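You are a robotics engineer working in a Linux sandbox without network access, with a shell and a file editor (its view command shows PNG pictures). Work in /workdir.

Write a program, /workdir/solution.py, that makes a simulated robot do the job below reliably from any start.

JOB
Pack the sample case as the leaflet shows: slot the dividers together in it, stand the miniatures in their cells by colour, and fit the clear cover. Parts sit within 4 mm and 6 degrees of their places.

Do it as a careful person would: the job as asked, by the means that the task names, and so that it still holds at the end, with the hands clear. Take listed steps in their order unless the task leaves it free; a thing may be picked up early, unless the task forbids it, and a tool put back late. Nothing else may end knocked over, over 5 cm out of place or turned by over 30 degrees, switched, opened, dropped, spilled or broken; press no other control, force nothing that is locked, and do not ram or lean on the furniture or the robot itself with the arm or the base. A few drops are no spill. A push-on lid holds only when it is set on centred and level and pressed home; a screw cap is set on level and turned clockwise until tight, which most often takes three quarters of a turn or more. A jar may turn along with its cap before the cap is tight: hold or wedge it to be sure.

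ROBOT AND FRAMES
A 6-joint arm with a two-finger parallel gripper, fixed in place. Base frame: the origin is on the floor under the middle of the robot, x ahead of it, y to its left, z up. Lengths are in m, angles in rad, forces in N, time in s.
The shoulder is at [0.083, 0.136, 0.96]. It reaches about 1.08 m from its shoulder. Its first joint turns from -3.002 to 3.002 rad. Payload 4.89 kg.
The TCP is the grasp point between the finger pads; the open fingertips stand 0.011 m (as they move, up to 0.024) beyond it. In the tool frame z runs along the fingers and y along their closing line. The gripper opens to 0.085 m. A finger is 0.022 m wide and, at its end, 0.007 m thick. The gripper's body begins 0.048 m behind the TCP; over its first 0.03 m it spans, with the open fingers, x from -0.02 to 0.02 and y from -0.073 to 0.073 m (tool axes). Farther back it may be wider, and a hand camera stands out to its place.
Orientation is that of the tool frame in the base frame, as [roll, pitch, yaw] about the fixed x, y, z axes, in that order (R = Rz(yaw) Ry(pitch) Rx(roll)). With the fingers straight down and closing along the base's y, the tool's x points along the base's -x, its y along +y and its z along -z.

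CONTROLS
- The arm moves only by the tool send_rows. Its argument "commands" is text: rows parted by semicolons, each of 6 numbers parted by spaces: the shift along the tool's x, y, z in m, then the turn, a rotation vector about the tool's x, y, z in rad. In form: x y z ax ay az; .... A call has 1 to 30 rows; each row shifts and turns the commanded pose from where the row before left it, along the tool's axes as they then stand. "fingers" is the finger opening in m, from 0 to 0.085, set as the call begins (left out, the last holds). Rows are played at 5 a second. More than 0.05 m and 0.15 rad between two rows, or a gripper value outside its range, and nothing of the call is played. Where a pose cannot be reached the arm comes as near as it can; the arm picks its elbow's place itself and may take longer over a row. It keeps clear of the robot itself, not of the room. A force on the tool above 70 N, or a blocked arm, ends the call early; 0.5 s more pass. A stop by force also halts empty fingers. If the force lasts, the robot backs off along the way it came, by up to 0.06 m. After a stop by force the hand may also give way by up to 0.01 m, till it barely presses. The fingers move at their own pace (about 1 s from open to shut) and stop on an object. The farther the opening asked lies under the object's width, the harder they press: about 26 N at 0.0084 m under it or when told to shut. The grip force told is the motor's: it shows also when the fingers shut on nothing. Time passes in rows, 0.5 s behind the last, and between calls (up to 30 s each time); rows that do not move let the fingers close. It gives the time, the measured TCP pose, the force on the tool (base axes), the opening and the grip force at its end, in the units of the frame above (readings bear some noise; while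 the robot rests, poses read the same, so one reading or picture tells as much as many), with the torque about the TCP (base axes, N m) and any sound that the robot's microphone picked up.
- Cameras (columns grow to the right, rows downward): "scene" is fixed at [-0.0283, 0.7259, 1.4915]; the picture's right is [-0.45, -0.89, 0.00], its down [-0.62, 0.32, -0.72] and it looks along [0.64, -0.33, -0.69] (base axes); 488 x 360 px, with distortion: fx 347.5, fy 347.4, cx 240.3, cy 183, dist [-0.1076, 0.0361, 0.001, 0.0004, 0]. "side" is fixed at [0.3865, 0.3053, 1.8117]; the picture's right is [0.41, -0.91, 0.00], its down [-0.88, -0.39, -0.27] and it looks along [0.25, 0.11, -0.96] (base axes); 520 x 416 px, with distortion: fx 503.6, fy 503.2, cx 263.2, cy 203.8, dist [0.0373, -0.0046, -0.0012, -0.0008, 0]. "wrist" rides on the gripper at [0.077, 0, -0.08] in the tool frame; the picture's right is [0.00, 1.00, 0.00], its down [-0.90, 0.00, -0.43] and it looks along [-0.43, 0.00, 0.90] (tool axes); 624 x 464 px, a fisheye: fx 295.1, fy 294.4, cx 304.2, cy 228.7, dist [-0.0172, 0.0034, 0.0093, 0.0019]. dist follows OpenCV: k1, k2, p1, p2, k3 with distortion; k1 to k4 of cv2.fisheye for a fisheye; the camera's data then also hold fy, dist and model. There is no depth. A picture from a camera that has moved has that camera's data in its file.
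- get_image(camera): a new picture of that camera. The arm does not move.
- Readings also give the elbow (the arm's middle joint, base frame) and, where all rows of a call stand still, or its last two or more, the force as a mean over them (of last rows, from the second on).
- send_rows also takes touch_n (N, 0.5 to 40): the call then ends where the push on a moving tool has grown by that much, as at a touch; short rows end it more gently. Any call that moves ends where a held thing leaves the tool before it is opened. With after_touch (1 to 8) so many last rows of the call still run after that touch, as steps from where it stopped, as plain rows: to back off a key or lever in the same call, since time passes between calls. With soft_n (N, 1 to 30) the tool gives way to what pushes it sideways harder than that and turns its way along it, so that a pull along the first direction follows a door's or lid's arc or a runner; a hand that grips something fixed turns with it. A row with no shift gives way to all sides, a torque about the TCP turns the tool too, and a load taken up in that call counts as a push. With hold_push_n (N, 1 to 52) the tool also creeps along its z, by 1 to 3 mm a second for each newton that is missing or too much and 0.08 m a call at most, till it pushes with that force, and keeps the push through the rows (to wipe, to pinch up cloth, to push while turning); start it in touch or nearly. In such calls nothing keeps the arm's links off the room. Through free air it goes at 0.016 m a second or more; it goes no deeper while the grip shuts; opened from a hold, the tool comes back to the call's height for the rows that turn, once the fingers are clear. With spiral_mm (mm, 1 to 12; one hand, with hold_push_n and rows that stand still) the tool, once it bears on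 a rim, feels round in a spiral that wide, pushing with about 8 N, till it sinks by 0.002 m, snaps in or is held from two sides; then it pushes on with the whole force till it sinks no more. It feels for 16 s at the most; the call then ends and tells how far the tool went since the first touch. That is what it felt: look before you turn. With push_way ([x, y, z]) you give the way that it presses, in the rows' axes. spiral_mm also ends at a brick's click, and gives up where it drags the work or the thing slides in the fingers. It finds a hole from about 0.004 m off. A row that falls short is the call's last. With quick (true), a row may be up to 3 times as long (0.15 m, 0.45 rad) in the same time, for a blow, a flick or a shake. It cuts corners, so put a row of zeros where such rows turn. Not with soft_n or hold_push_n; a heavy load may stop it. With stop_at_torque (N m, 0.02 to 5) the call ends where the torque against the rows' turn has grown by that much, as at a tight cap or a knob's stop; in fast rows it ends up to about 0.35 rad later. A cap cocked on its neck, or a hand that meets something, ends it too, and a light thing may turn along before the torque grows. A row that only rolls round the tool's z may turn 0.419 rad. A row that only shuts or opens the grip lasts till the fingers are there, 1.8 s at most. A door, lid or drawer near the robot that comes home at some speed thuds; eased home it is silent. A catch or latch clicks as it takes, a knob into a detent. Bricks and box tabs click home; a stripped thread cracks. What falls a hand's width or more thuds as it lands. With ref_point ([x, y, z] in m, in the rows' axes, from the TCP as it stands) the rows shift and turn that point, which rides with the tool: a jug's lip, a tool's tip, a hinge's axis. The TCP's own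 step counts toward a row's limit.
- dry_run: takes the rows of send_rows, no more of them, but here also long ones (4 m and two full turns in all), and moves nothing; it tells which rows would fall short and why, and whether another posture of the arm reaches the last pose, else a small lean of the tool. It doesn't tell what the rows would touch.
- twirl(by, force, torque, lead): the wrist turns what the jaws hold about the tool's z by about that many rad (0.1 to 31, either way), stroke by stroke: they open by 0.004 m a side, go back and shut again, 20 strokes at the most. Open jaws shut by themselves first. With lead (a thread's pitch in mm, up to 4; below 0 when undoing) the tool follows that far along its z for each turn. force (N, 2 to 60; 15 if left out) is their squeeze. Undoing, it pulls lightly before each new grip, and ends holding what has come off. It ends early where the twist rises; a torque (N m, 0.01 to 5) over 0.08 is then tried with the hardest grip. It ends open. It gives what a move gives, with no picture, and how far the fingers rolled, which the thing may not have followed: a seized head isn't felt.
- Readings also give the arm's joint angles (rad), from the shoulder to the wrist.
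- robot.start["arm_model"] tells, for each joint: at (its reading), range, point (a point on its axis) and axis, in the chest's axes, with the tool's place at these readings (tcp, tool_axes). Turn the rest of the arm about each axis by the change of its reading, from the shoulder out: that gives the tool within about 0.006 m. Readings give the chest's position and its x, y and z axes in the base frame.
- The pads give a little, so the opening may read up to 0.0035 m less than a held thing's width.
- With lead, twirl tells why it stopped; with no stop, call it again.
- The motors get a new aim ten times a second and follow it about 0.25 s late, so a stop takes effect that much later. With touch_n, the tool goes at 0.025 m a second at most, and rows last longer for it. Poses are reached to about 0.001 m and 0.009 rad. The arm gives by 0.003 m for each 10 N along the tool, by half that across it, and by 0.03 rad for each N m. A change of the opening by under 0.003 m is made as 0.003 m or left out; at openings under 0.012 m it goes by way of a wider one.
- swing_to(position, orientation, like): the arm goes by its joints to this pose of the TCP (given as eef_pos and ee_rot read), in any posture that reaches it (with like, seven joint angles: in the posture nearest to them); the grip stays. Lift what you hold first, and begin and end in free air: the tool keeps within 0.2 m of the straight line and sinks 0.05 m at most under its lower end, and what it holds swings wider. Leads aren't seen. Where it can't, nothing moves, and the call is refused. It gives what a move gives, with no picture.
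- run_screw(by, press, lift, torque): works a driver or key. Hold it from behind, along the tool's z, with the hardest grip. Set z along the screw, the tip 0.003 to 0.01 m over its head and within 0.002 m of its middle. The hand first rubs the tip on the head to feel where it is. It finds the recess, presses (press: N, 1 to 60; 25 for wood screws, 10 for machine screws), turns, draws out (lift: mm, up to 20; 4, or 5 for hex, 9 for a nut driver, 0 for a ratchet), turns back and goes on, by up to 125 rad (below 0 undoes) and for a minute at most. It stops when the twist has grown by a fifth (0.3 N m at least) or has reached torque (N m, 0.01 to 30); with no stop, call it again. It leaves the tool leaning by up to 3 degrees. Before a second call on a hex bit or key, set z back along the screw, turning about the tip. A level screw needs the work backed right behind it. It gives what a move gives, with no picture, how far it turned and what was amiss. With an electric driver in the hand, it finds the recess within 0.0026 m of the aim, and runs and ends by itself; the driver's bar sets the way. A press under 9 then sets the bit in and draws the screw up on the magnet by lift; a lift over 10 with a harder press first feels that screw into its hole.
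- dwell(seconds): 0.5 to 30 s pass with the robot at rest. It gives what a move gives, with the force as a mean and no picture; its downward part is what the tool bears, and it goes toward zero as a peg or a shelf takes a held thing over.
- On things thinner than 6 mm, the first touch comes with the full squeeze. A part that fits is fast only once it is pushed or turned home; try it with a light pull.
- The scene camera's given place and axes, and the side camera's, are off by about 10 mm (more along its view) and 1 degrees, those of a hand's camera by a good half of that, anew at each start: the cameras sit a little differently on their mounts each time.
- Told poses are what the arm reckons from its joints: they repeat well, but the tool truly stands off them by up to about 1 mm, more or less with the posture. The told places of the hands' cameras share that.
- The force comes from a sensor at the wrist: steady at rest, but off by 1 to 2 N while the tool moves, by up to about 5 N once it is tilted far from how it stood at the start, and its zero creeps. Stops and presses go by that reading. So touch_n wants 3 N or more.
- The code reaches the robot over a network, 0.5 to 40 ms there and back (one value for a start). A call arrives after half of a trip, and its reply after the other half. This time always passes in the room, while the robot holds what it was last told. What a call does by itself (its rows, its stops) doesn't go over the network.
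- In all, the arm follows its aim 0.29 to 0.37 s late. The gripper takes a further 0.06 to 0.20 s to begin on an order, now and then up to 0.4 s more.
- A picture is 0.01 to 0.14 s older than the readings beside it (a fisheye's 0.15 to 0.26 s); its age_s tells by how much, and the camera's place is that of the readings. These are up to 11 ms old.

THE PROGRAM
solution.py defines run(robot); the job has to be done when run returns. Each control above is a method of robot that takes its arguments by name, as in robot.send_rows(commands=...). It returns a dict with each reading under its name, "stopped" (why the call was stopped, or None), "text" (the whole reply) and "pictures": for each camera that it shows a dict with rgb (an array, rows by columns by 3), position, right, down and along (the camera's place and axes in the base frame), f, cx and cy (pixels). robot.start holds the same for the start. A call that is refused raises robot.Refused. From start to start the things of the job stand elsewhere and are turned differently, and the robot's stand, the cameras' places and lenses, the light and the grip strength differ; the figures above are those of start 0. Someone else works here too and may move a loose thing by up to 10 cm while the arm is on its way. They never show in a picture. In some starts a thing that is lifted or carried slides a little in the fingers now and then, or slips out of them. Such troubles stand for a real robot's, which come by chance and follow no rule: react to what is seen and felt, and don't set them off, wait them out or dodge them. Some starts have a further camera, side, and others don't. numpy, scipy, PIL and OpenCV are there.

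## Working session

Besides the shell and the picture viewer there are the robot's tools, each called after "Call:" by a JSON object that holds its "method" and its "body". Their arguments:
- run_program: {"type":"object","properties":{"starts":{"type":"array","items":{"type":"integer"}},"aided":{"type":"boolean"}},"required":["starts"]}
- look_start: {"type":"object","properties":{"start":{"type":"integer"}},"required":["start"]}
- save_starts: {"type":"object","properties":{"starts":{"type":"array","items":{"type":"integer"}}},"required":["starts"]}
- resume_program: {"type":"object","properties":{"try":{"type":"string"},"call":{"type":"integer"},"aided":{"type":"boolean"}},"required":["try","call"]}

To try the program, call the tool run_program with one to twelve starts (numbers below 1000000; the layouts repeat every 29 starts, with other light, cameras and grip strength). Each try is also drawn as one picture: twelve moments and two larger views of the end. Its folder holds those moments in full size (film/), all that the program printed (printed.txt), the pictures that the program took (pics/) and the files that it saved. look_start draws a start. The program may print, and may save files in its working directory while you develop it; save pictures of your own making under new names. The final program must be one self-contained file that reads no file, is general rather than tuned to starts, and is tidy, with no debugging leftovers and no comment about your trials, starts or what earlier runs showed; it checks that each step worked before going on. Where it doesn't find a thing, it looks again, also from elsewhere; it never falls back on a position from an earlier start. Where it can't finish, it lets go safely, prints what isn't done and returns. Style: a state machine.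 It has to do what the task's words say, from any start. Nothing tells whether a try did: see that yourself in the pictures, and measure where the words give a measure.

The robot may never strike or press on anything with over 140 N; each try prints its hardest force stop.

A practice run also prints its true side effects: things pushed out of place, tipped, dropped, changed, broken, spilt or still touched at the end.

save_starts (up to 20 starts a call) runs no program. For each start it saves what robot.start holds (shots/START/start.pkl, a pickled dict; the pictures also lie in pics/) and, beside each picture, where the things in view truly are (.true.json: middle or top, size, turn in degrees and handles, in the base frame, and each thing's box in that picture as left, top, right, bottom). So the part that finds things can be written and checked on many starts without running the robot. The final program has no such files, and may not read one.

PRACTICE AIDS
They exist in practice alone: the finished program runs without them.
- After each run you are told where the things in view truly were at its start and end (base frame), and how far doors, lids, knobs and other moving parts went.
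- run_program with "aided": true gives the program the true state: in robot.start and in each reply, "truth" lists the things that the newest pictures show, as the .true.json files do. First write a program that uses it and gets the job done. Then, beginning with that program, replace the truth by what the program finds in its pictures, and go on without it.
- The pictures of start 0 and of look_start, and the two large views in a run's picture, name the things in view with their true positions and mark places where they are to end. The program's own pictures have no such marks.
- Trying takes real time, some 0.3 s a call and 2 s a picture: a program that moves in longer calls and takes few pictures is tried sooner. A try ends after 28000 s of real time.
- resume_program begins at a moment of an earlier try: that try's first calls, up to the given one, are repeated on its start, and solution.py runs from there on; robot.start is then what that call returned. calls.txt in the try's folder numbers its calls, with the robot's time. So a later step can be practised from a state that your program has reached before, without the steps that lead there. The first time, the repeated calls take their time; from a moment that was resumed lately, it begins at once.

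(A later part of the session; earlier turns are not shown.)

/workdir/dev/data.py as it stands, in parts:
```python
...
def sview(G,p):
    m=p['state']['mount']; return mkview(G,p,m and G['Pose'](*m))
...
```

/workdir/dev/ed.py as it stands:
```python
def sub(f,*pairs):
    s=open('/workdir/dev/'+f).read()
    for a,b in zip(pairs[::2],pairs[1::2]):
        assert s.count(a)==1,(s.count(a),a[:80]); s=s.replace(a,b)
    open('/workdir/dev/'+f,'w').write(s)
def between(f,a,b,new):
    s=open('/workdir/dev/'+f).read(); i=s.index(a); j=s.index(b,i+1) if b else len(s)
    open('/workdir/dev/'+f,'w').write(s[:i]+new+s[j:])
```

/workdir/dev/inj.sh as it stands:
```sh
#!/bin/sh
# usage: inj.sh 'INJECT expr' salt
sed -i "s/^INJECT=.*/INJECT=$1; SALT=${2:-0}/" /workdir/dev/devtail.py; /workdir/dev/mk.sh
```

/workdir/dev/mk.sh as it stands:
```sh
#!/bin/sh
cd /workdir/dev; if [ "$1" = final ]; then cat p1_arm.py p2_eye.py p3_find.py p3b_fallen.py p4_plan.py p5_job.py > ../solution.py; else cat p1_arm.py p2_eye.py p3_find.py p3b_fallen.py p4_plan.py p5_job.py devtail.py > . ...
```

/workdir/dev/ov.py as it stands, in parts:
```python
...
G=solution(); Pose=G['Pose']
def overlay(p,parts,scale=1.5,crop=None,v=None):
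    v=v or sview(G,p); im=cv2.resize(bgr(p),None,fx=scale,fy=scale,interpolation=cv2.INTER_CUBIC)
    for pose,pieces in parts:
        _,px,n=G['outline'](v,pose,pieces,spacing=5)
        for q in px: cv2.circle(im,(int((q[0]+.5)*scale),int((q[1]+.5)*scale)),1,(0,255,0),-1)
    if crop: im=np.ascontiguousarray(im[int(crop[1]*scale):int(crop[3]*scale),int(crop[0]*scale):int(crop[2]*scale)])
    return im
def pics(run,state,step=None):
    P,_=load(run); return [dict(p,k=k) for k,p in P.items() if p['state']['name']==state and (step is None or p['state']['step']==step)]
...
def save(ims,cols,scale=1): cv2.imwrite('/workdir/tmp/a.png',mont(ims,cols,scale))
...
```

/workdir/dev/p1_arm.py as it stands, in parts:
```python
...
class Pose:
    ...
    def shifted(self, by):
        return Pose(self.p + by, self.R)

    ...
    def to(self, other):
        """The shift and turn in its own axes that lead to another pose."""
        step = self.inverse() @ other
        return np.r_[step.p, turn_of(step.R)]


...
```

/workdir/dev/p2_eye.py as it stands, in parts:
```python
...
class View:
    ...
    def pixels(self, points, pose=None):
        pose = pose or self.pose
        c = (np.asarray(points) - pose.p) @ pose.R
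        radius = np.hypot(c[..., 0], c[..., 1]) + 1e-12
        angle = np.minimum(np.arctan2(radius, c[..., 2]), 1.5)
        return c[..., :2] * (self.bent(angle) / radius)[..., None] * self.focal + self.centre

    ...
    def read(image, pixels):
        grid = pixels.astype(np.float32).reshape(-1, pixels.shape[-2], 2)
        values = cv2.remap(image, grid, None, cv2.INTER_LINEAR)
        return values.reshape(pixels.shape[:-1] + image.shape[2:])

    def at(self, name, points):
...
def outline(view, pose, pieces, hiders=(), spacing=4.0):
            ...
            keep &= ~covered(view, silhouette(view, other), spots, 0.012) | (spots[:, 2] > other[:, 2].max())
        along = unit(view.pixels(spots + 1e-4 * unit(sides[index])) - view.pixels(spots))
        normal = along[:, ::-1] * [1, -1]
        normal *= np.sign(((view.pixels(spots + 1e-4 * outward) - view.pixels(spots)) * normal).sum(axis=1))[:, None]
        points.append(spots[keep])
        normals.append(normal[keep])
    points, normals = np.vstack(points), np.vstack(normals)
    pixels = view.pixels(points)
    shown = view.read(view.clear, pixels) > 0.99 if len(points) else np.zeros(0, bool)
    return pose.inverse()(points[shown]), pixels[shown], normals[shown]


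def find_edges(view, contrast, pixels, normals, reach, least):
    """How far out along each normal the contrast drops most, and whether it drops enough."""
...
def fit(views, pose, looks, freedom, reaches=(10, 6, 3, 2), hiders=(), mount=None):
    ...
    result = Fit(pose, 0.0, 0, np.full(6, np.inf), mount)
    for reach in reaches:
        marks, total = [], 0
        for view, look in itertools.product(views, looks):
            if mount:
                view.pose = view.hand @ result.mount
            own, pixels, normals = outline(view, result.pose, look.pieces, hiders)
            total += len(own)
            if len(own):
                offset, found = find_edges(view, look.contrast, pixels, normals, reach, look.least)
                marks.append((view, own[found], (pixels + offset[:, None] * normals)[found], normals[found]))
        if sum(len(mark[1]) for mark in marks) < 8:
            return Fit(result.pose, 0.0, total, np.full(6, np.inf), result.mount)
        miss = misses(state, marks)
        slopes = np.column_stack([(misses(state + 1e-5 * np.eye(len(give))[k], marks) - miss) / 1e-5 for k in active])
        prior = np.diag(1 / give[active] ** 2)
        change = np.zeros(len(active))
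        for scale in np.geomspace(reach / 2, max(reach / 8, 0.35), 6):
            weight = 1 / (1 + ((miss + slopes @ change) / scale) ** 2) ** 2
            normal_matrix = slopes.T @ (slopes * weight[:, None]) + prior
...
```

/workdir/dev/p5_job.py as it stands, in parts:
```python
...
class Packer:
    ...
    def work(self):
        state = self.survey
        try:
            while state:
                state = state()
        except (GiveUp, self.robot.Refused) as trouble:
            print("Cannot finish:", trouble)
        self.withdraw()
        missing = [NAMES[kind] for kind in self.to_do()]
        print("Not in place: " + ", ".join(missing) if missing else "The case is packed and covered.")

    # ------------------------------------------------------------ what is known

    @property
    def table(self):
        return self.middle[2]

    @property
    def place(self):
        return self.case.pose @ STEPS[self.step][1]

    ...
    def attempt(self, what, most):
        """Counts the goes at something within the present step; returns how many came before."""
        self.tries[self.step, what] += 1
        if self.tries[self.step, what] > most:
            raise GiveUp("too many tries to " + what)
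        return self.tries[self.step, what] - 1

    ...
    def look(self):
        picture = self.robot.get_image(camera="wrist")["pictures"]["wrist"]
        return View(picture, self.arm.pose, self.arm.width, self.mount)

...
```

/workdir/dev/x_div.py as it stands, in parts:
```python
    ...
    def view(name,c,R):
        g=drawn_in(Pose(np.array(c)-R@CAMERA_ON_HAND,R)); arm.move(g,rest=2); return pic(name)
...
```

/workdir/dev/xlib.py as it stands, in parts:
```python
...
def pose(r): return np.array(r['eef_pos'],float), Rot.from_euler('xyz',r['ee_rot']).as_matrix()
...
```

Call:
{"method": "run_program", "body": {"starts": [64,67,68,69,70,71]}}

```text
start 64: the program ran to its end; ended at 1225 s after 630 calls; force stops 0; side effects: none; picture: runs/030_start64/film.png
truly, at the start (base frame, m): sample case middle [0.673, 0.43, 0.767], turned 128.0 degrees; long divider middle [0.87, 0.304, 0.768], turned -45.0 degrees; long divider middle [0.891, 0.325, 0.768], turned -45.0 degrees; short divider middle [0.806, 0.24, 0.768], turned -45.0 degrees; short divider middle [0.827, 0.262, 0.768], turned -45.0 degrees; short divider middle [0.849, 0.283, 0.768], turned -45.0 degrees; red miniature middle [0.385, 0.638, 0.789], turned 55.0 degrees; red miniature middle [0.274, 0.661, 0.789], turned -14.0 degrees; red miniature middle [0.494, 0.553, 0.789], turned -57.0 degrees; blue miniature middle [0.235, 0.55, 0.789], turned -52.0 degrees; blue miniature middle [0.289, 0.494, 0.789], turned 129.0 degrees; blue miniature middle [0.571, 0.756, 0.789], turned 60.0 degrees; green miniature middle [0.31, 0.756, 0.789], turned 137.0 degrees; green miniature middle [0.607, 0.575, 0.789], turned -125.0 degrees; green miniature middle [0.386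, 0.462, 0.789], turned -95.0 degrees; white miniature middle [0.502, 0.714, 0.789], turned 61.0 degrees
truly, at the end (base frame, m): sample case middle [0.675, 0.431, 0.767], turned 129.0 degrees; long divider middle [0.658, 0.417, 0.77], turned -51.0 degrees; long divider middle [0.692, 0.445, 0.77], turned -51.0 degrees; short divider middle [0.702, 0.397, 0.77], turned 39.0 degrees; short divider middle [0.675, 0.431, 0.77], turned 39.0 degrees; short divider middle [0.648, 0.465, 0.77], turned 39.0 degrees; red miniature middle [0.6, 0.454, 0.797], turned 17.0 degrees; red miniature middle [0.634, 0.483, 0.797], turned -56.0 degrees; red miniature middle [0.668, 0.51, 0.797], turned -95.0 degrees; blue miniature middle [0.696, 0.476, 0.797], turned -99.0 degrees; blue miniature middle [0.661, 0.449, 0.797], turned 85.0 degrees; blue miniature middle [0.627, 0.42, 0.797], turned 28.0 degrees; green miniature middle [0.69, 0.414, 0.797], turned 90.0 degrees; green miniature middle [0.655, 0.387, 0.797], turned -145.0 degrees; green miniature middle [0.724, 0.443, 0.797], turned 127.0 degrees; white miniature middle [0.752, 0.407, 0.797], turned 31.0 degrees
drops {5: 0.37, 6: 0.96, 11: 0.19, 12: 0.45, 16: 0.2}
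The case is packed and covered.
MB 470 calls 630 pics 161 real 931 repeats {'carry0': 2, 'carry1': 2, 'carry2': 2, 'carry3': 2, 'approach4': 2, 'take4': 3, 'carry4': 3, 'choose4': 4, 'size_up_divider4': 4, 'approach5': 2, 'take5': 2, 'carry5': 2, 'choose5': 2, 'size_up_miniature7': 2, 'plan_rescue7': 2, 'take7': 3, 'set_aside7': 2, 'choose7': 3, 'approach11': 2, 'take11': 2, 'carry11': 2, 'choose11': 2, 'approach12': 2, 'take12': 2, 'carry12': 2, 'choose12': 2, 'take13': 2, 'choose13': 2, 'approach16': 2, 'take16': 2, 'carry16': 2, 'choose16': 2}

start 67: the program ran to its end; ended at 1117 s after 607 calls; force stops 0; side effects: miniature red was dropped, not set down; miniature white was dropped, not set down; miniature green was dropped, not set down; miniature red was dropped, not set down; picture: runs/030_start67/film.png
truly, at the start (base frame, m): sample case middle [0.648, 0.289, 0.767], turned -43.0 degrees; long divider middle [0.905, 0.198, 0.768], turned -45.0 degrees; long divider middle [0.926, 0.22, 0.768], turned -45.0 degrees; short divider middle [0.841, 0.135, 0.768], turned -45.0 degrees; short divider middle [0.863, 0.156, 0.768], turned -45.0 degrees; short divider middle [0.884, 0.177, 0.768], turned -45.0 degrees; red miniature middle [0.444, 0.511, 0.789], turned 54.0 degrees; red miniature middle [0.398, 0.638, 0.789], turned -39.0 degrees; red miniature middle [0.64, 0.467, 0.789], turned -67.0 degrees; blue miniature middle [0.269, 0.483, 0.789], turned -166.0 degrees; blue miniature middle [0.299, 0.395, 0.789], turned 175.0 degrees; blue miniature middle [0.583, 0.618, 0.789], turned -144.0 degrees; green miniature middle [0.339, 0.588, 0.789], turned -47.0 degrees; green miniature middle [0.497, 0.548, 0.789], turned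 92.0 degrees; green miniature middle [0.473, 0.327, 0.789], turned 173.0 degrees; white miniature middle [0.458, 0.689, 0.789], turned 134.0 degrees
truly, at the end (base frame, m): sample case middle [0.648, 0.291, 0.767], turned -42.0 degrees; long divider middle [0.633, 0.275, 0.77], turned -42.0 degrees; long divider middle [0.663, 0.308, 0.77], turned -42.0 degrees; short divider middle [0.648, 0.292, 0.77], turned 48.0 degrees; short divider middle [0.616, 0.321, 0.77], turned 48.0 degrees; short divider middle [0.68, 0.261, 0.77], turned 48.0 degrees; red miniature middle [0.6, 0.336, 0.797], turned 20.0 degrees; red miniature middle [0.628, 0.368, 0.797], turned 87.0 degrees; red miniature middle [0.57, 0.302, 0.797], turned -88.0 degrees; blue miniature middle [0.663, 0.339, 0.797], turned 145.0 degrees; blue miniature middle [0.603, 0.274, 0.797], turned 133.0 degrees; blue miniature middle [0.632, 0.306, 0.797], turned -176.0 degrees; green miniature middle [0.694, 0.309, 0.797], turned -94.0 degrees; green miniature middle [0.666, 0.278, 0.797], turned 50.0 degrees; green miniature middle [0.635, 0.243, 0.797], turned 152.0 degrees; white miniature middle [0.727, 0.278, 0.797], turned 46.0 degrees
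drops {6: 0.25, 7: 0.18, 11: 0.2, 12: 0.45, 16: 0.43}
The case is packed and covered.
MB 477 calls 607 pics 150 real 875 repeats {'carry0': 2, 'carry1': 2, 'carry2': 2, 'carry3': 2, 'carry4': 2, 'approach6': 2, 'take6': 2, 'carry6': 2, 'choose6': 2, 'approach7': 2, 'take7': 4, 'carry7': 2, 'choose7': 4, 'size_up_miniature7': 2, 'plan_rescue7': 2, 'set_aside7': 2, 'approach10': 2, 'choose10': 2, 'approach11': 2, 'take11': 2, 'carry11': 2, 'choose11': 2, 'approach12': 2, 'take12': 2, 'carry12': 2, 'choose12': 2, 'approach16': 3, 'take16': 3, 'carry16': 2, 'survey16': 2, 'take_stock16': 2, 'inspect16': 2, 'choose16': 5}

start 68: the program ran to its end; ended at 177 s after 104 calls; force stops 0; side effects: short divider is still touched; picture: runs/030_start68/film.png
truly, at the start (base frame, m): sample case middle [0.556, 0.423, 0.767], turned 165.0 degrees; long divider middle [0.834, 0.34, 0.768], turned -45.0 degrees; long divider middle [0.855, 0.361, 0.768], turned -45.0 degrees; short divider middle [0.768, 0.279, 0.768], turned -45.0 degrees; short divider middle [0.792, 0.297, 0.768], turned -45.0 degrees; short divider middle [0.813, 0.319, 0.768], turned -45.0 degrees; red miniature middle [0.481, 0.604, 0.789], turned -19.0 degrees; red miniature middle [0.364, 0.691, 0.789], turned 76.0 degrees; red miniature middle [0.414, 0.644, 0.789], turned 147.0 degrees; blue miniature middle [0.219, 0.744, 0.789], turned -118.0 degrees; blue miniature middle [0.247, 0.53, 0.789], turned 15.0 degrees; blue miniature middle [0.468, 0.713, 0.789], turned 84.0 degrees; green miniature middle [0.28, 0.675, 0.789], turned 57.0 degrees; green miniature middle [0.533, 0.646, 0.789], turned 33.0 degrees; green miniature middle [0.417, 0.521, 0.789], turned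 -72.0 degrees; white miniature middle [0.414, 0.755, 0.789], turned -145.0 degrees
truly, at the end (base frame, m): sample case middle [0.555, 0.423, 0.767], turned 165.0 degrees; long divider middle [0.549, 0.401, 0.77], turned -15.0 degrees; long divider middle [0.561, 0.444, 0.77], turned -15.0 degrees; short divider middle [0.556, 0.429, 0.833], turned 75.0 degrees; short divider middle [0.792, 0.297, 0.768], turned -45.0 degrees; short divider middle [0.813, 0.319, 0.768], turned -45.0 degrees; red miniature middle [0.481, 0.604, 0.789], turned -19.0 degrees; red miniature middle [0.364, 0.691, 0.789], turned 76.0 degrees; red miniature middle [0.414, 0.644, 0.789], turned 147.0 degrees; blue miniature middle [0.219, 0.744, 0.789], turned -118.0 degrees; blue miniature middle [0.247, 0.53, 0.789], turned 15.0 degrees; blue miniature middle [0.468, 0.713, 0.789], turned 84.0 degrees; green miniature middle [0.28, 0.675, 0.789], turned 57.0 degrees; green miniature middle [0.533, 0.646, 0.789], turned 33.0 degrees; green miniature middle [0.417, 0.521, 0.789], turned -72.0 degrees; white miniature middle [0.414, 0.755, 0.789], turned -145.0 degrees
drops {6: 0.25, 10: 0.35, 12: 0.66, 15: 0.26, 16: 0.4}
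w, look.contrast, pixels, normals, 3, look.least)
                    ~~~~~~~~~~^^^^^^^^^^^^^^^^^^^^^^^^^^^^^^^^^^^^^^^^^^^^^^^^^^^^^
  File "solution.py", line 436, in find_edges
    profile = np.mean([view.read(view.map(contrast), lines + k * aside) for k in (-1.2, 0, 1.2)], axis=0)
                       ~~~~~~~~~^^^^^^^^^^^^^^^^^^^^^^^^^^^^^^^^^^^^^^^
  File "solution.py", line 313, in read
    values = cv2.remap(image, grid, None, cv2.INTER_LINEAR)
cv2.error: OpenCV(4.12.0) /io/opencv/modules/imgproc/src/imgwarp.cpp:1703: error: (-215:Assertion failed) !_map1.empty() in function 'remap'


MB 267 calls 104 pics 23 real 145 repeats {'carry0': 2, 'carry1': 2, 'carry2': 2}

start 69: the program ran to its end; ended at 1218 s after 642 calls; force stops 0; side effects: miniature red was dropped, not set down; miniature blue was dropped, not set down; miniature green was dropped, not set down; picture: runs/030_start69/film.png
truly, at the start (base frame, m): sample case middle [0.682, 0.443, 0.767], turned -142.0 degrees; long divider middle [0.94, 0.304, 0.768], turned -45.0 degrees; long divider middle [0.962, 0.325, 0.768], turned -45.0 degrees; short divider middle [0.877, 0.24, 0.768], turned -45.0 degrees; short divider middle [0.898, 0.262, 0.768], turned -45.0 degrees; short divider middle [0.919, 0.283, 0.768], turned -45.0 degrees; red miniature middle [0.487, 0.627, 0.789], turned -26.0 degrees; red miniature middle [0.3, 0.677, 0.789], turned -106.0 degrees; red miniature middle [0.554, 0.555, 0.789], turned 39.0 degrees; blue miniature middle [0.319, 0.573, 0.789], turned -164.0 degrees; blue miniature middle [0.37, 0.496, 0.789], turned 110.0 degrees; blue miniature middle [0.608, 0.669, 0.789], turned -47.0 degrees; green miniature middle [0.457,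 0.697, 0.789], turned 5.0 degrees; green miniature middle [0.581, 0.614, 0.789], turned -136.0 degrees; green miniature middle [0.497, 0.346, 0.789], turned -60.0 degrees; white miniature middle [0.423, 0.812, 0.789], turned -115.0 degrees
truly, at the end (base frame, m): sample case middle [0.684, 0.443, 0.767], turned -141.0 degrees; long divider middle [0.671, 0.46, 0.77], turned 39.0 degrees; long divider middle [0.698, 0.426, 0.77], turned 39.0 degrees; short divider middle [0.685, 0.443, 0.77], turned -51.0 degrees; short divider middle [0.65, 0.416, 0.77], turned -52.0 degrees; short divider middle [0.719, 0.47, 0.77], turned -51.0 degrees; red miniature middle [0.737, 0.485, 0.797], turned -58.0 degrees; red miniature middle [0.764, 0.45, 0.797], turned 129.0 degrees; red miniature middle [0.71, 0.519, 0.797], turned 15.0 degrees; blue miniature middle [0.702, 0.457, 0.797], turned 154.0 degrees; blue miniature middle [0.73, 0.422, 0.797], turned -72.0 degrees; blue miniature middle [0.674, 0.491, 0.797], turned -74.0 degrees; green miniature middle [0.669, 0.429, 0.797], turned -121.0 degrees; green miniature middle [0.696, 0.396, 0.797], turned 128.0 degrees; green miniature middle [0.64, 0.463, 0.797], turned -74.0 degrees; white miniature middle [0.633, 0.402, 0.797], turned -157.0 degrees
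drops {7: 0.4, 9: 0.38, 10: 0.3, 11: 0.28, 12: 0.53}
The case is packed and covered.
MB 434 calls 642 pics 141 real 946 repeats {'carry0': 2, 'carry1': 3, 'square_up1': 2, 'slot_in1': 2, 'carry2': 2, 'carry3': 2, 'carry4': 2, 'approach7': 2, 'take7': 3, 'carry7': 2, 'choose7': 3, 'approach9': 2, 'take9': 2, 'carry9': 2, 'choose9': 2, 'size_up_miniature10': 2, 'plan_rescue10': 2, 'take10': 4, 'set_aside10': 2, 'choose10': 4, 'approach10': 2, 'carry10': 2, 'approach11': 2, 'take11': 2, 'carry11': 2, 'choose11': 2, 'approach12': 2, 'take12': 3, 'carry12': 2, 'choose12': 3, 'take13': 2, 'choose13': 2, 'take16': 2, 'choose16': 2}

start 70: the program ran to its end; ended at 1192 s after 637 calls; force stops 0; side effects: none; picture: runs/030_start70/film.png
truly, at the start (base frame, m): sample case middle [0.472, 0.448, 0.767], turned -38.0 degrees; long divider middle [0.799, 0.304, 0.768], turned -45.0 degrees; long divider middle [0.82, 0.325, 0.768], turned -45.0 degrees; short divider middle [0.735, 0.24, 0.768], turned -45.0 degrees; short divider middle [0.757, 0.262, 0.768], turned -45.0 degrees; short divider middle [0.781, 0.279, 0.768], turned -45.0 degrees; red miniature middle [0.312, 0.651, 0.789], turned 97.0 degrees; red miniature middle [0.209, 0.649, 0.789], turned -44.0 degrees; red miniature middle [0.371, 0.605, 0.789], turned -146.0 degrees; blue miniature middle [0.18, 0.578, 0.789], turned -52.0 degrees; blue miniature middle [0.206, 0.518, 0.789], turned -45.0 degrees; blue miniature middle [0.36, 0.722, 0.789], turned -54.0 degrees; green miniature middle [0.264, 0.744, 0.789], turned 167.0 degrees; green miniature middle [0.419, 0.66, 0.789], turned -97.0 degrees; green miniature middle [0.332, 0.362, 0.789], turned 167.0 degrees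; white miniature middle [0.439, 0.867, 0.789], turned -173.0 degrees
truly, at the end (base frame, m): sample case middle [0.472, 0.448, 0.767], turned -37.0 degrees; long divider middle [0.459, 0.431, 0.77], turned -38.0 degrees; long divider middle [0.485, 0.466, 0.77], turned -38.0 degrees; short divider middle [0.472, 0.449, 0.77], turned 53.0 degrees; short divider middle [0.437, 0.475, 0.77], turned 53.0 degrees; short divider middle [0.506, 0.422, 0.77], turned 53.0 degrees; red miniature middle [0.421, 0.489, 0.797], turned 78.0 degrees; red miniature middle [0.447, 0.524, 0.797], turned -83.0 degrees; red miniature middle [0.393, 0.454, 0.797], turned -171.0 degrees; blue miniature middle [0.482, 0.496, 0.797], turned -93.0 degrees; blue miniature middle [0.429, 0.427, 0.797], turned -82.0 degrees; blue miniature middle [0.456, 0.461, 0.797], turned -84.0 degrees; green miniature middle [0.49, 0.436, 0.797], turned 130.0 degrees; green miniature middle [0.463, 0.401, 0.797], turned -121.0 degrees; green miniature middle [0.517, 0.469, 0.797], turned -82.0 degrees; white miniature middle [0.552, 0.444, 0.797], turned 154.0 degrees
drops {6: 0.24, 11: 0.41, 13: 0.38, 14: 0.21, 16: 0.26}
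The case is packed and covered.
MB 484 calls 637 pics 154 real 897 repeats {'carry0': 2, 'carry1': 2, 'carry2': 2, 'carry3': 2, 'carry4': 2, 'approach6': 2, 'take6': 2, 'carry6': 2, 'choose6': 2, 'approach11': 2, 'take11': 2, 'carry11': 2, 'choose11': 2, 'size_up_miniature13': 3, 'plan_rescue13': 3, 'take13': 5, 'set_aside13': 3, 'choose13': 5, 'approach13': 2, 'carry13': 2, 'approach14': 2, 'take14': 2, 'carry14': 2, 'choose14': 2, 'approach16': 2, 'take16': 4, 'carry16': 2, 'survey16': 2, 'take_stock16': 2, 'inspect16': 2, 'choose16': 5, 'size_up_miniature16': 2, 'plan_rescue16': 2, 'set_aside16': 2}

start 71: the program ran to its end; ended at 1039 s after 567 calls; force stops 0; side effects: none; picture: runs/030_start71/film.png
truly, at the start (base frame, m): sample case middle [0.686, 0.402, 0.767], turned 9.0 degrees; long divider middle [0.94, 0.304, 0.768], turned -45.0 degrees; long divider middle [0.962, 0.325, 0.768], turned -45.0 degrees; short divider middle [0.877, 0.24, 0.768], turned -45.0 degrees; short divider middle [0.898, 0.262, 0.768], turned -45.0 degrees; short divider middle [0.919, 0.283, 0.768], turned -45.0 degrees; red miniature middle [0.509, 0.625, 0.789], turned -37.0 degrees; red miniature middle [0.398, 0.632, 0.789], turned -159.0 degrees; red miniature middle [0.563, 0.563, 0.789], turned 19.0 degrees; blue miniature middle [0.276, 0.624, 0.789], turned -46.0 degrees; blue miniature middle [0.345, 0.559, 0.789], turned -147.0 degrees; blue miniature middle [0.662, 0.669, 0.789], turned -33.0 degrees; green miniature middle [0.343, 0.668, 0.789], turned 79.0 degrees; green miniature middle [0.722, 0.597, 0.789], turned 23.0 degrees; green miniature middle [0.528, 0.5, 0.789], turned 66.0 degrees; white miniature middle [0.554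, 0.698, 0.789], turned 7.0 degrees
truly, at the end (base frame, m): sample case middle [0.686, 0.402, 0.767], turned 10.0 degrees; long divider middle [0.69, 0.38, 0.77], turned 10.0 degrees; long divider middle [0.682, 0.424, 0.77], turned 10.0 degrees; short divider middle [0.686, 0.402, 0.77], turned 100.0 degrees; short divider middle [0.643, 0.395, 0.77], turned 100.0 degrees; short divider middle [0.729, 0.409, 0.77], turned 100.0 degrees; red miniature middle [0.62, 0.391, 0.797], turned -68.0 degrees; red miniature middle [0.614, 0.433, 0.797], turned 164.0 degrees; red miniature middle [0.629, 0.347, 0.797], turned -4.0 degrees; blue miniature middle [0.657, 0.441, 0.797], turned 174.0 degrees; blue miniature middle [0.664, 0.399, 0.797], turned 175.0 degrees; blue miniature middle [0.671, 0.356, 0.797], turned -56.0 degrees; green miniature middle [0.708, 0.406, 0.797], turned 37.0 degrees; green miniature middle [0.716, 0.363, 0.797], turned 6.0 degrees; green miniature middle [0.7, 0.449, 0.797], turned -54.0 degrees; white miniature middle [0.752, 0.415, 0.797], turned -23.0 degrees
drops {6: 0.26, 10: 0.44, 11: 0.4, 14: 0.17, 15: 0.29}
The case is packed and covered.
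MB 414 calls 567 pics 131 real 814 repeats {'carry0': 2, 'carry1': 2, 'carry2': 2, 'carry3': 2, 'carry4': 2, 'approach6': 2, 'take6': 2, 'carry6': 2, 'choose6': 2, 'approach10': 2, 'take10': 3, 'carry10': 2, 'choose10': 3, 'approach11': 2, 'take11': 2, 'carry11': 2, 'choose11': 2, 'take13': 2, 'choose13': 2, 'approach14': 2, 'take14': 2, 'carry14': 2, 'choose14': 2, 'approach15': 2, 'take15': 2, 'carry15': 2, 'choose15': 2, 'take16': 2, 'choose16': 2}
```

```bash
cd /workdir/dev; tail -60 ../runs/030_start68/notes.txt | cut -c1-190; cat data.py ov.py
```

```text
  #86 t143 4  [560.5 444.  838.3] F [ 0.76 -0.11 -1.11] w15.9 
STATE press_divider 1 long
  #87 t146 13 {'fingers': 0.0} [580.7 438.6 846.6] F [ 1.5 -0.4 -0.6] w0.0 
  #88 t148 6 {'touch_n': 8.0} [581.6 437.6 819.1] F [ 1.1 -1.2 -1.2] w0.0 
  #89 t150 6 {'touch_n': 8.0} [581.7 438.3 815.5] F [ 1.6 -1.3  0.8] w0.0 stopped in row 6: the force on the tool changed by as much as was aske
    ease_down -> -0.3 mm
  #90 t150 2  [581.3 438.1 870.7] F [ 1.6  0.1 -1.1] w0.0 
STATE choose 1 long
STATE approach 2 short
  #91 t156 21 {'fingers': 0.016} [735.7 310.4 845. ] F [ 1.65  0.28 -0.72] w15.9 
  PIC 21
    fit short 1.00 42 [ 0.2  0.5  0.   0.   0.  -7.2] sp [0.38 0.2 ]
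    minis [] 0
    minis [] 0
STATE take 2 short
  #93 t157 4 {'fingers': 0.016} [735.5 310.4 829.1] F [ 2.3 -0.5 -0.3] w15.9 
  #94 t159 8 {'touch_n': 5.0} [735.6 310.5 789.6] F [ 1.1  0.2 -1. ] w15.9 
  #95 t161 1 {'fingers': 0.0} [735.6 310.5 789.5] F [ 1.1   0.01 -0.68] w2.9 
  #96 t162 3  [735.4 310.6 809.6] F [ 1.6 -0.3 -0.8] w2.9 
STATE carry 2 short
  #97 t167 22  [544.4 385.9 882.1] F [ 1.55  0.25 -0.33] w2.9 
  PIC 22
    fit [] 0.92 326 [-0.7  0.1  0.   0.   0.   0.8] sp [0.12 0.08]
    fit [] 0.92 326 [-0.7  0.1  0.   0.   0.   0.8] sp [0.12 0.08]
STATE square_up 2 short
  #99 t169 6  [456.3 403.6 882. ] F [ 1.3 -0.4 -1.5] w2.9 
  #100 t171 9 {'touch_n': 5.0} [457.2 403.4 840.2] F [ 1.8  0.  -0.1] w2.9 
  #101 t174 16 {'touch_n': 20.0} [457.  403.4 837.6] F [ 2.1 -0.7  1. ] w2.9 stopped in row 10: the force on the tool changed by as much as was ask
  #102 t174 1  [456.7 403.5 849.2] F [ 1.6 -0.3 -1.8] w2.9 
STATE carry 2 short
  #103 t177 9  [544.3 386.8 854.6] F [ 1.86  0.22 -0.63] w2.9 
  PIC 23
    fit [] 0.81 243 [0.6 0.  0.  0.  0.  1.9] sp [0.19 0.07]
    fit [] 0.81 243 [0.6 0.  0.  0.  0.  1.9] sp [0.19 0.07]
    fit [] 0.94 17 [ 0.  -0.1  0.   0.1  0.  -0.6] sp [0.   1.08]
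Traceback (most recent call last):
  File "solution.py", line 1986, in run
    try: Packer(robot).work()
         ~~~~~~~~~~~~~~~~~~^^
  File "solution.py", line 1225, in work
    state = state()
  File "solution.py", line 1949, in g
    return f(s)
  File "solution.py", line 1751, in carry
    self.hold = self.arm.pose.inverse() @ find_held_divider(view, Part(kind, self.arm.pose @ between_pads))
                                          ~~~~~~~~~~~~~~~~~^^^^^^^^^^^^^^^^^^^^^^^^^^^^^^^^^^^^^^^^^^^^^^^^
  File "solution.py", line 762, in find_held_divider
    rough = rough @ Pose([max(np.arange(-18, 19) * MM, key=merit), 0, 0])
                          ~~~^^^^^^^^^^^^^^^^^^^^^^^^^^^^^^^^^^^^
  File "solution.py", line 757, in merit
    offset, found = find_edges(view, look.contrast, pixels, normals, 3, look.least)
                    ~~~~~~~~~~^^^^^^^^^^^^^^^^^^^^^^^^^^^^^^^^^^^^^^^^^^^^^^^^^^^^^
  File "solution.py", line 436, in find_edges
    profile = np.mean([view.read(view.map(contrast), lines + k * aside) for k in (-1.2, 0, 1.2)], axis=0)
                       ~~~~~~~~~^^^^^^^^^^^^^^^^^^^^^^^^^^^^^^^^^^^^^^^
  File "solution.py", line 313, in read
    values = cv2.remap(image, grid, None, cv2.INTER_LINEAR)
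cv2.error: OpenCV(4.12.0) /io/opencv/modules/imgproc/src/imgwarp.cpp:1703: error: (-215:Assertion failed) !_map1.empty() in function 'remap'


import pickle,glob,numpy as np,cv2
from mont import mont
def rundir(r): return r if '/' in r else sorted(glob.glob('/workdir/runs/'+r))[-1]
def load(r):
    log=pickle.load(open(rundir(r)+'/log.pkl','rb')); out={}; name=None; last=log[0][2]; st=None
    for k,kw,rep in log:
        if k=='tag': name=kw['name']
        elif k=='state': st=kw
        elif k=='get_image': out[name]=dict(list(rep['pictures'].values())[0],width=last['gripper_width'],reading=last,state=st,truth=rep.get('truth'))
        elif 'eef_pos' in rep: last=rep
    return out,log[0][2].get('truth')
SET=[2,6,10,15,18,19,24,7]
def bgr(p): return np.ascontiguousarray(p['rgb'][...,::-1])
def mkview(G,p,mount=None):
    r=p['reading']; return G['View'](p,G['Pose'](r['eef_pos'],G['Rotation'].from_euler('xyz',r['ee_rot']).as_matrix()),p['width'],mount)
np.set_printoptions(suppress=True,linewidth=200,precision=2)
def mount_of(G,s):
    m=pickle.load(open('/workdir/dev/mounts.pkl','rb'))[s]; return G['Pose'](m[0],m[1]),m[2]
def ortho(v,o,a,b,w,h,res,name=None,gain=150,grid=0.01):
    W,H=int(w/res),int(h/res); x,y=np.meshgrid((np.arange(W)-W/2+.5)*res,(np.arange(H)-H/2+.5)*res)
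    px=v.pixels(np.array(o)+x[...,None]*a+y[...,None]*b)
    im=v.read(v.rgb,px) if name is None else np.dstack([v.read(v.map(name),px)]*3)
    im=np.clip(im*gain,0,255).astype(np.uint8)[...,::-1].copy()
    for k in range(-30,31):
        u=int(round(W/2+k*grid/res-.5)); t=int(round(H/2+k*grid/res-.5))
        for yy in (0,H//2,H-8): cv2.line(im,(u,yy),(u,yy+(6 if k else 14)),(0,255,255),1)
        for xx in (0,W//2,W-8): cv2.line(im,(xx,t),(xx+(6 if k else 14),t),(0,255,255),1)
    return im

def solution():
    G={}; exec(''.join(open('/workdir/dev/'+f).read() for f in ('p1_arm.py','p2_eye.py','p3_find.py','p3b_fallen.py','p4_plan.py','p5_job.py')),G); return G
def sview(G,p):
    m=p['state']['mount']; return mkview(G,p,m and G['Pose'](*m))
def show(run,keys,cols=2,scale=1.0,crop=None):
    P,_=load(run); ims=[bgr(P[str(k)]) for k in keys]
    if crop: ims=[np.ascontiguousarray(i[crop[1]:crop[3],crop[0]:crop[2]]) for i in ims]
    cv2.imwrite('/workdir/tmp/a.png',mont(ims,cols,scale,list(keys)))
from data import *
G=solution(); Pose=G['Pose']
def overlay(p,parts,scale=1.5,crop=None,v=None):
    v=v or sview(G,p); im=cv2.resize(bgr(p),None,fx=scale,fy=scale,interpolation=cv2.INTER_CUBIC)
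    for pose,pieces in parts:
        _,px,n=G['outline'](v,pose,pieces,spacing=5)
        for q in px: cv2.circle(im,(int((q[0]+.5)*scale),int((q[1]+.5)*scale)),1,(0,255,0),-1)
    if crop: im=np.ascontiguousarray(im[int(crop[1]*scale):int(crop[3]*scale),int(crop[0]*scale):int(crop[2]*scale)])
    return im
def pics(run,state,step=None):
    P,_=load(run); return [dict(p,k=k) for k,p in P.items() if p['state']['name']==state and (step is None or p['state']['step']==step)]
def truecase(p):
    o=[o for o in p['truth'] if o['name']=='sample case'][0]; return Pose.level([*o['centre'][:2],0.74],o['yaw']*np.pi/180)
def save(ims,cols,scale=1): cv2.imwrite('/workdir/tmp/a.png',mont(ims,cols,scale))
def edges(p,v,pose,look,scale=2,reach=4,crop=None,gain=1.6):
    im=cv2.resize(np.clip((bgr(p)/255.)**0.7*255*1.0,0,255).astype(np.uint8),None,fx=scale,fy=scale,interpolation=cv2.INTER_CUBIC)
    _,px,n=G['outline'](v,pose,look.pieces,spacing=4)
    off,found=G['find_edges'](v,look.contrast,px,n,reach,look.least)
    for q,m,o,f in zip(px,n,off,found):
        c=(0,0,255) if not f else (0,255,0) if abs(o)<1 else (0,255,255); a=q+(o*m if f else 0)
        cv2.circle(im,(int((a[0]+.5)*scale),int((a[1]+.5)*scale)),1,c,-1)
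    if crop is None:
        lo=np.maximum(px.min(0)-15,0).astype(int); hi=(px.max(0)+15).astype(int); crop=(*lo,*hi)
    return np.ascontiguousarray(im[int(crop[1]*scale):int(crop[3]*scale),int(crop[0]*scale):int(crop[2]*scale)])
```

```bash
cd /workdir/dev; cat > t65.py <<'EOF'
from t55 import *
p=pics('030_start68','carry',2)[-1]; st=p['state']; v=sview(G,p); hold=P(st['hold']); pose=v.hand@hold
a=overlay(p,[(pose,G['SOLIDS']['short'])],1.2); b=cv2.resize(np.dstack([v.clear*255]*3).astype(np.uint8),None,fx=1.2,fy=1.2); save([a,b],2,0.8); print(hold.p*1e3,hold.R)
EOF
python3 t65.py
```

```text
[-44.2    0.    43.52] [[ 1. -0.  0.]
 [-0. -1.  0.]
 [ 0.  0. -1.]]
```

View /workdir/tmp/a.png

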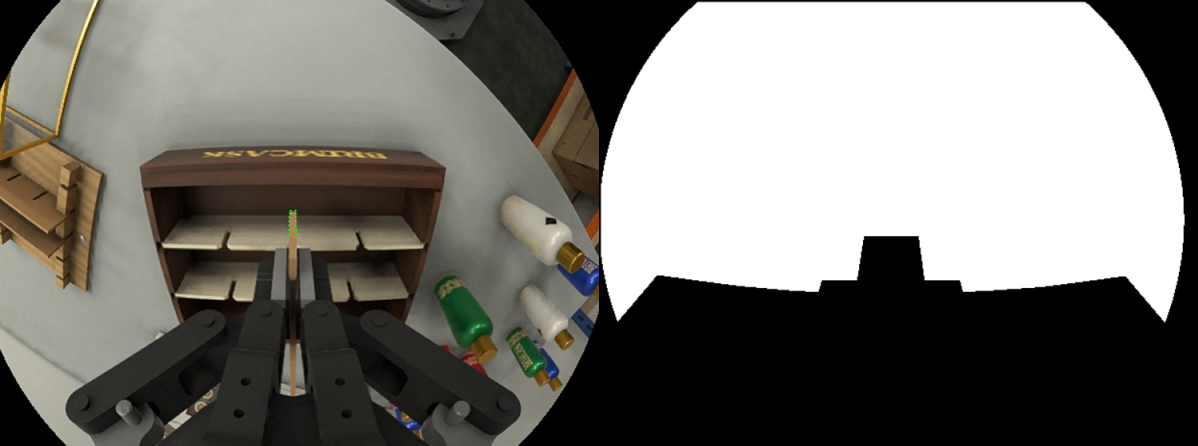

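```bash
cd /workdir/dev; cat > e.py <<'EOF'
from ed import *
sub('p2_eye.py','''        grid = pixels.astype(np.float32).reshape(-1, pixels.shape[-2], 2)
        values = cv2.remap(image, grid, None, cv2.INTER_LINEAR)
        return values.reshape(pixels.shape[:-1] + image.shape[2:])
''','''        shape = pixels.shape[:-1] + image.shape[2:]
        if not pixels.size:
            return np.zeros(shape, np.float32)
        grid = pixels.astype(np.float32).reshape(-1, pixels.shape[-2], 2)
        return cv2.remap(image, grid, None, cv2.INTER_LINEAR).reshape(shape)
''','''    shown = view.read(view.clear, pixels) > 0.99 if len(points) else np.zeros(0, bool)
''','''    shown = view.read(view.clear, pixels) > 0.99
''','''            if len(own):
                offset, found = find_edges(view, look.contrast, pixels, normals, reach, look.least)
                marks.append((view, own[found], (pixels + offset[:, None] * normals)[found], normals[found]))
''','''            offset, found = find_edges(view, look.contrast, pixels, normals, reach, look.least)
            marks.append((view, own[found], (pixels + offset[:, None] * normals)[found], normals[found]))
''')
sub('p5_job.py','''            while state:
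                state = state()
''','''            while state:
                state = self.advance(state)
''','''    # ------------------------------------------------------------ what is known
''','''    def advance(self, state):
        """Runs one state; where its pictures give nothing to reckon with, the table is looked over afresh."""
        try:
            return state()
        except (ValueError, cv2.error) as trouble:
            print("Looking again:", trouble)
            self.attempt("make sense of the pictures", 4)
            return self.set_aside if self.hold else self.survey

    # ------------------------------------------------------------ what is known
''')
EOF
python3 e.py; ./mk.sh; cat >> t65.py <<'EOF'
r=G['find_held_divider'](v,G['Part']('short',pose)); print(pose.to(r)*1e3)
print(G['fit']([v],pose.shifted([0,0,2]),G['LOOKS']['case'],(1,1,0,0,0,1)).support, G['fit']([v,v],P(st['case']).shifted([0.5,0.5,0]),G['LOOKS']['case'],(1,1,0,0,0,1)).support)
EOF
python3 t65.py; ./inj.sh '[]'
```

```text
1999 ../solution.py
[-44.2    0.    43.52] [[ 1. -0.  0.]
 [-0. -1.  0.]
 [ 0.  0. -1.]]
[-0.48 -0.    0.    0.    0.    0.  ]
0.0 0.0
1999 ../solution.py
```

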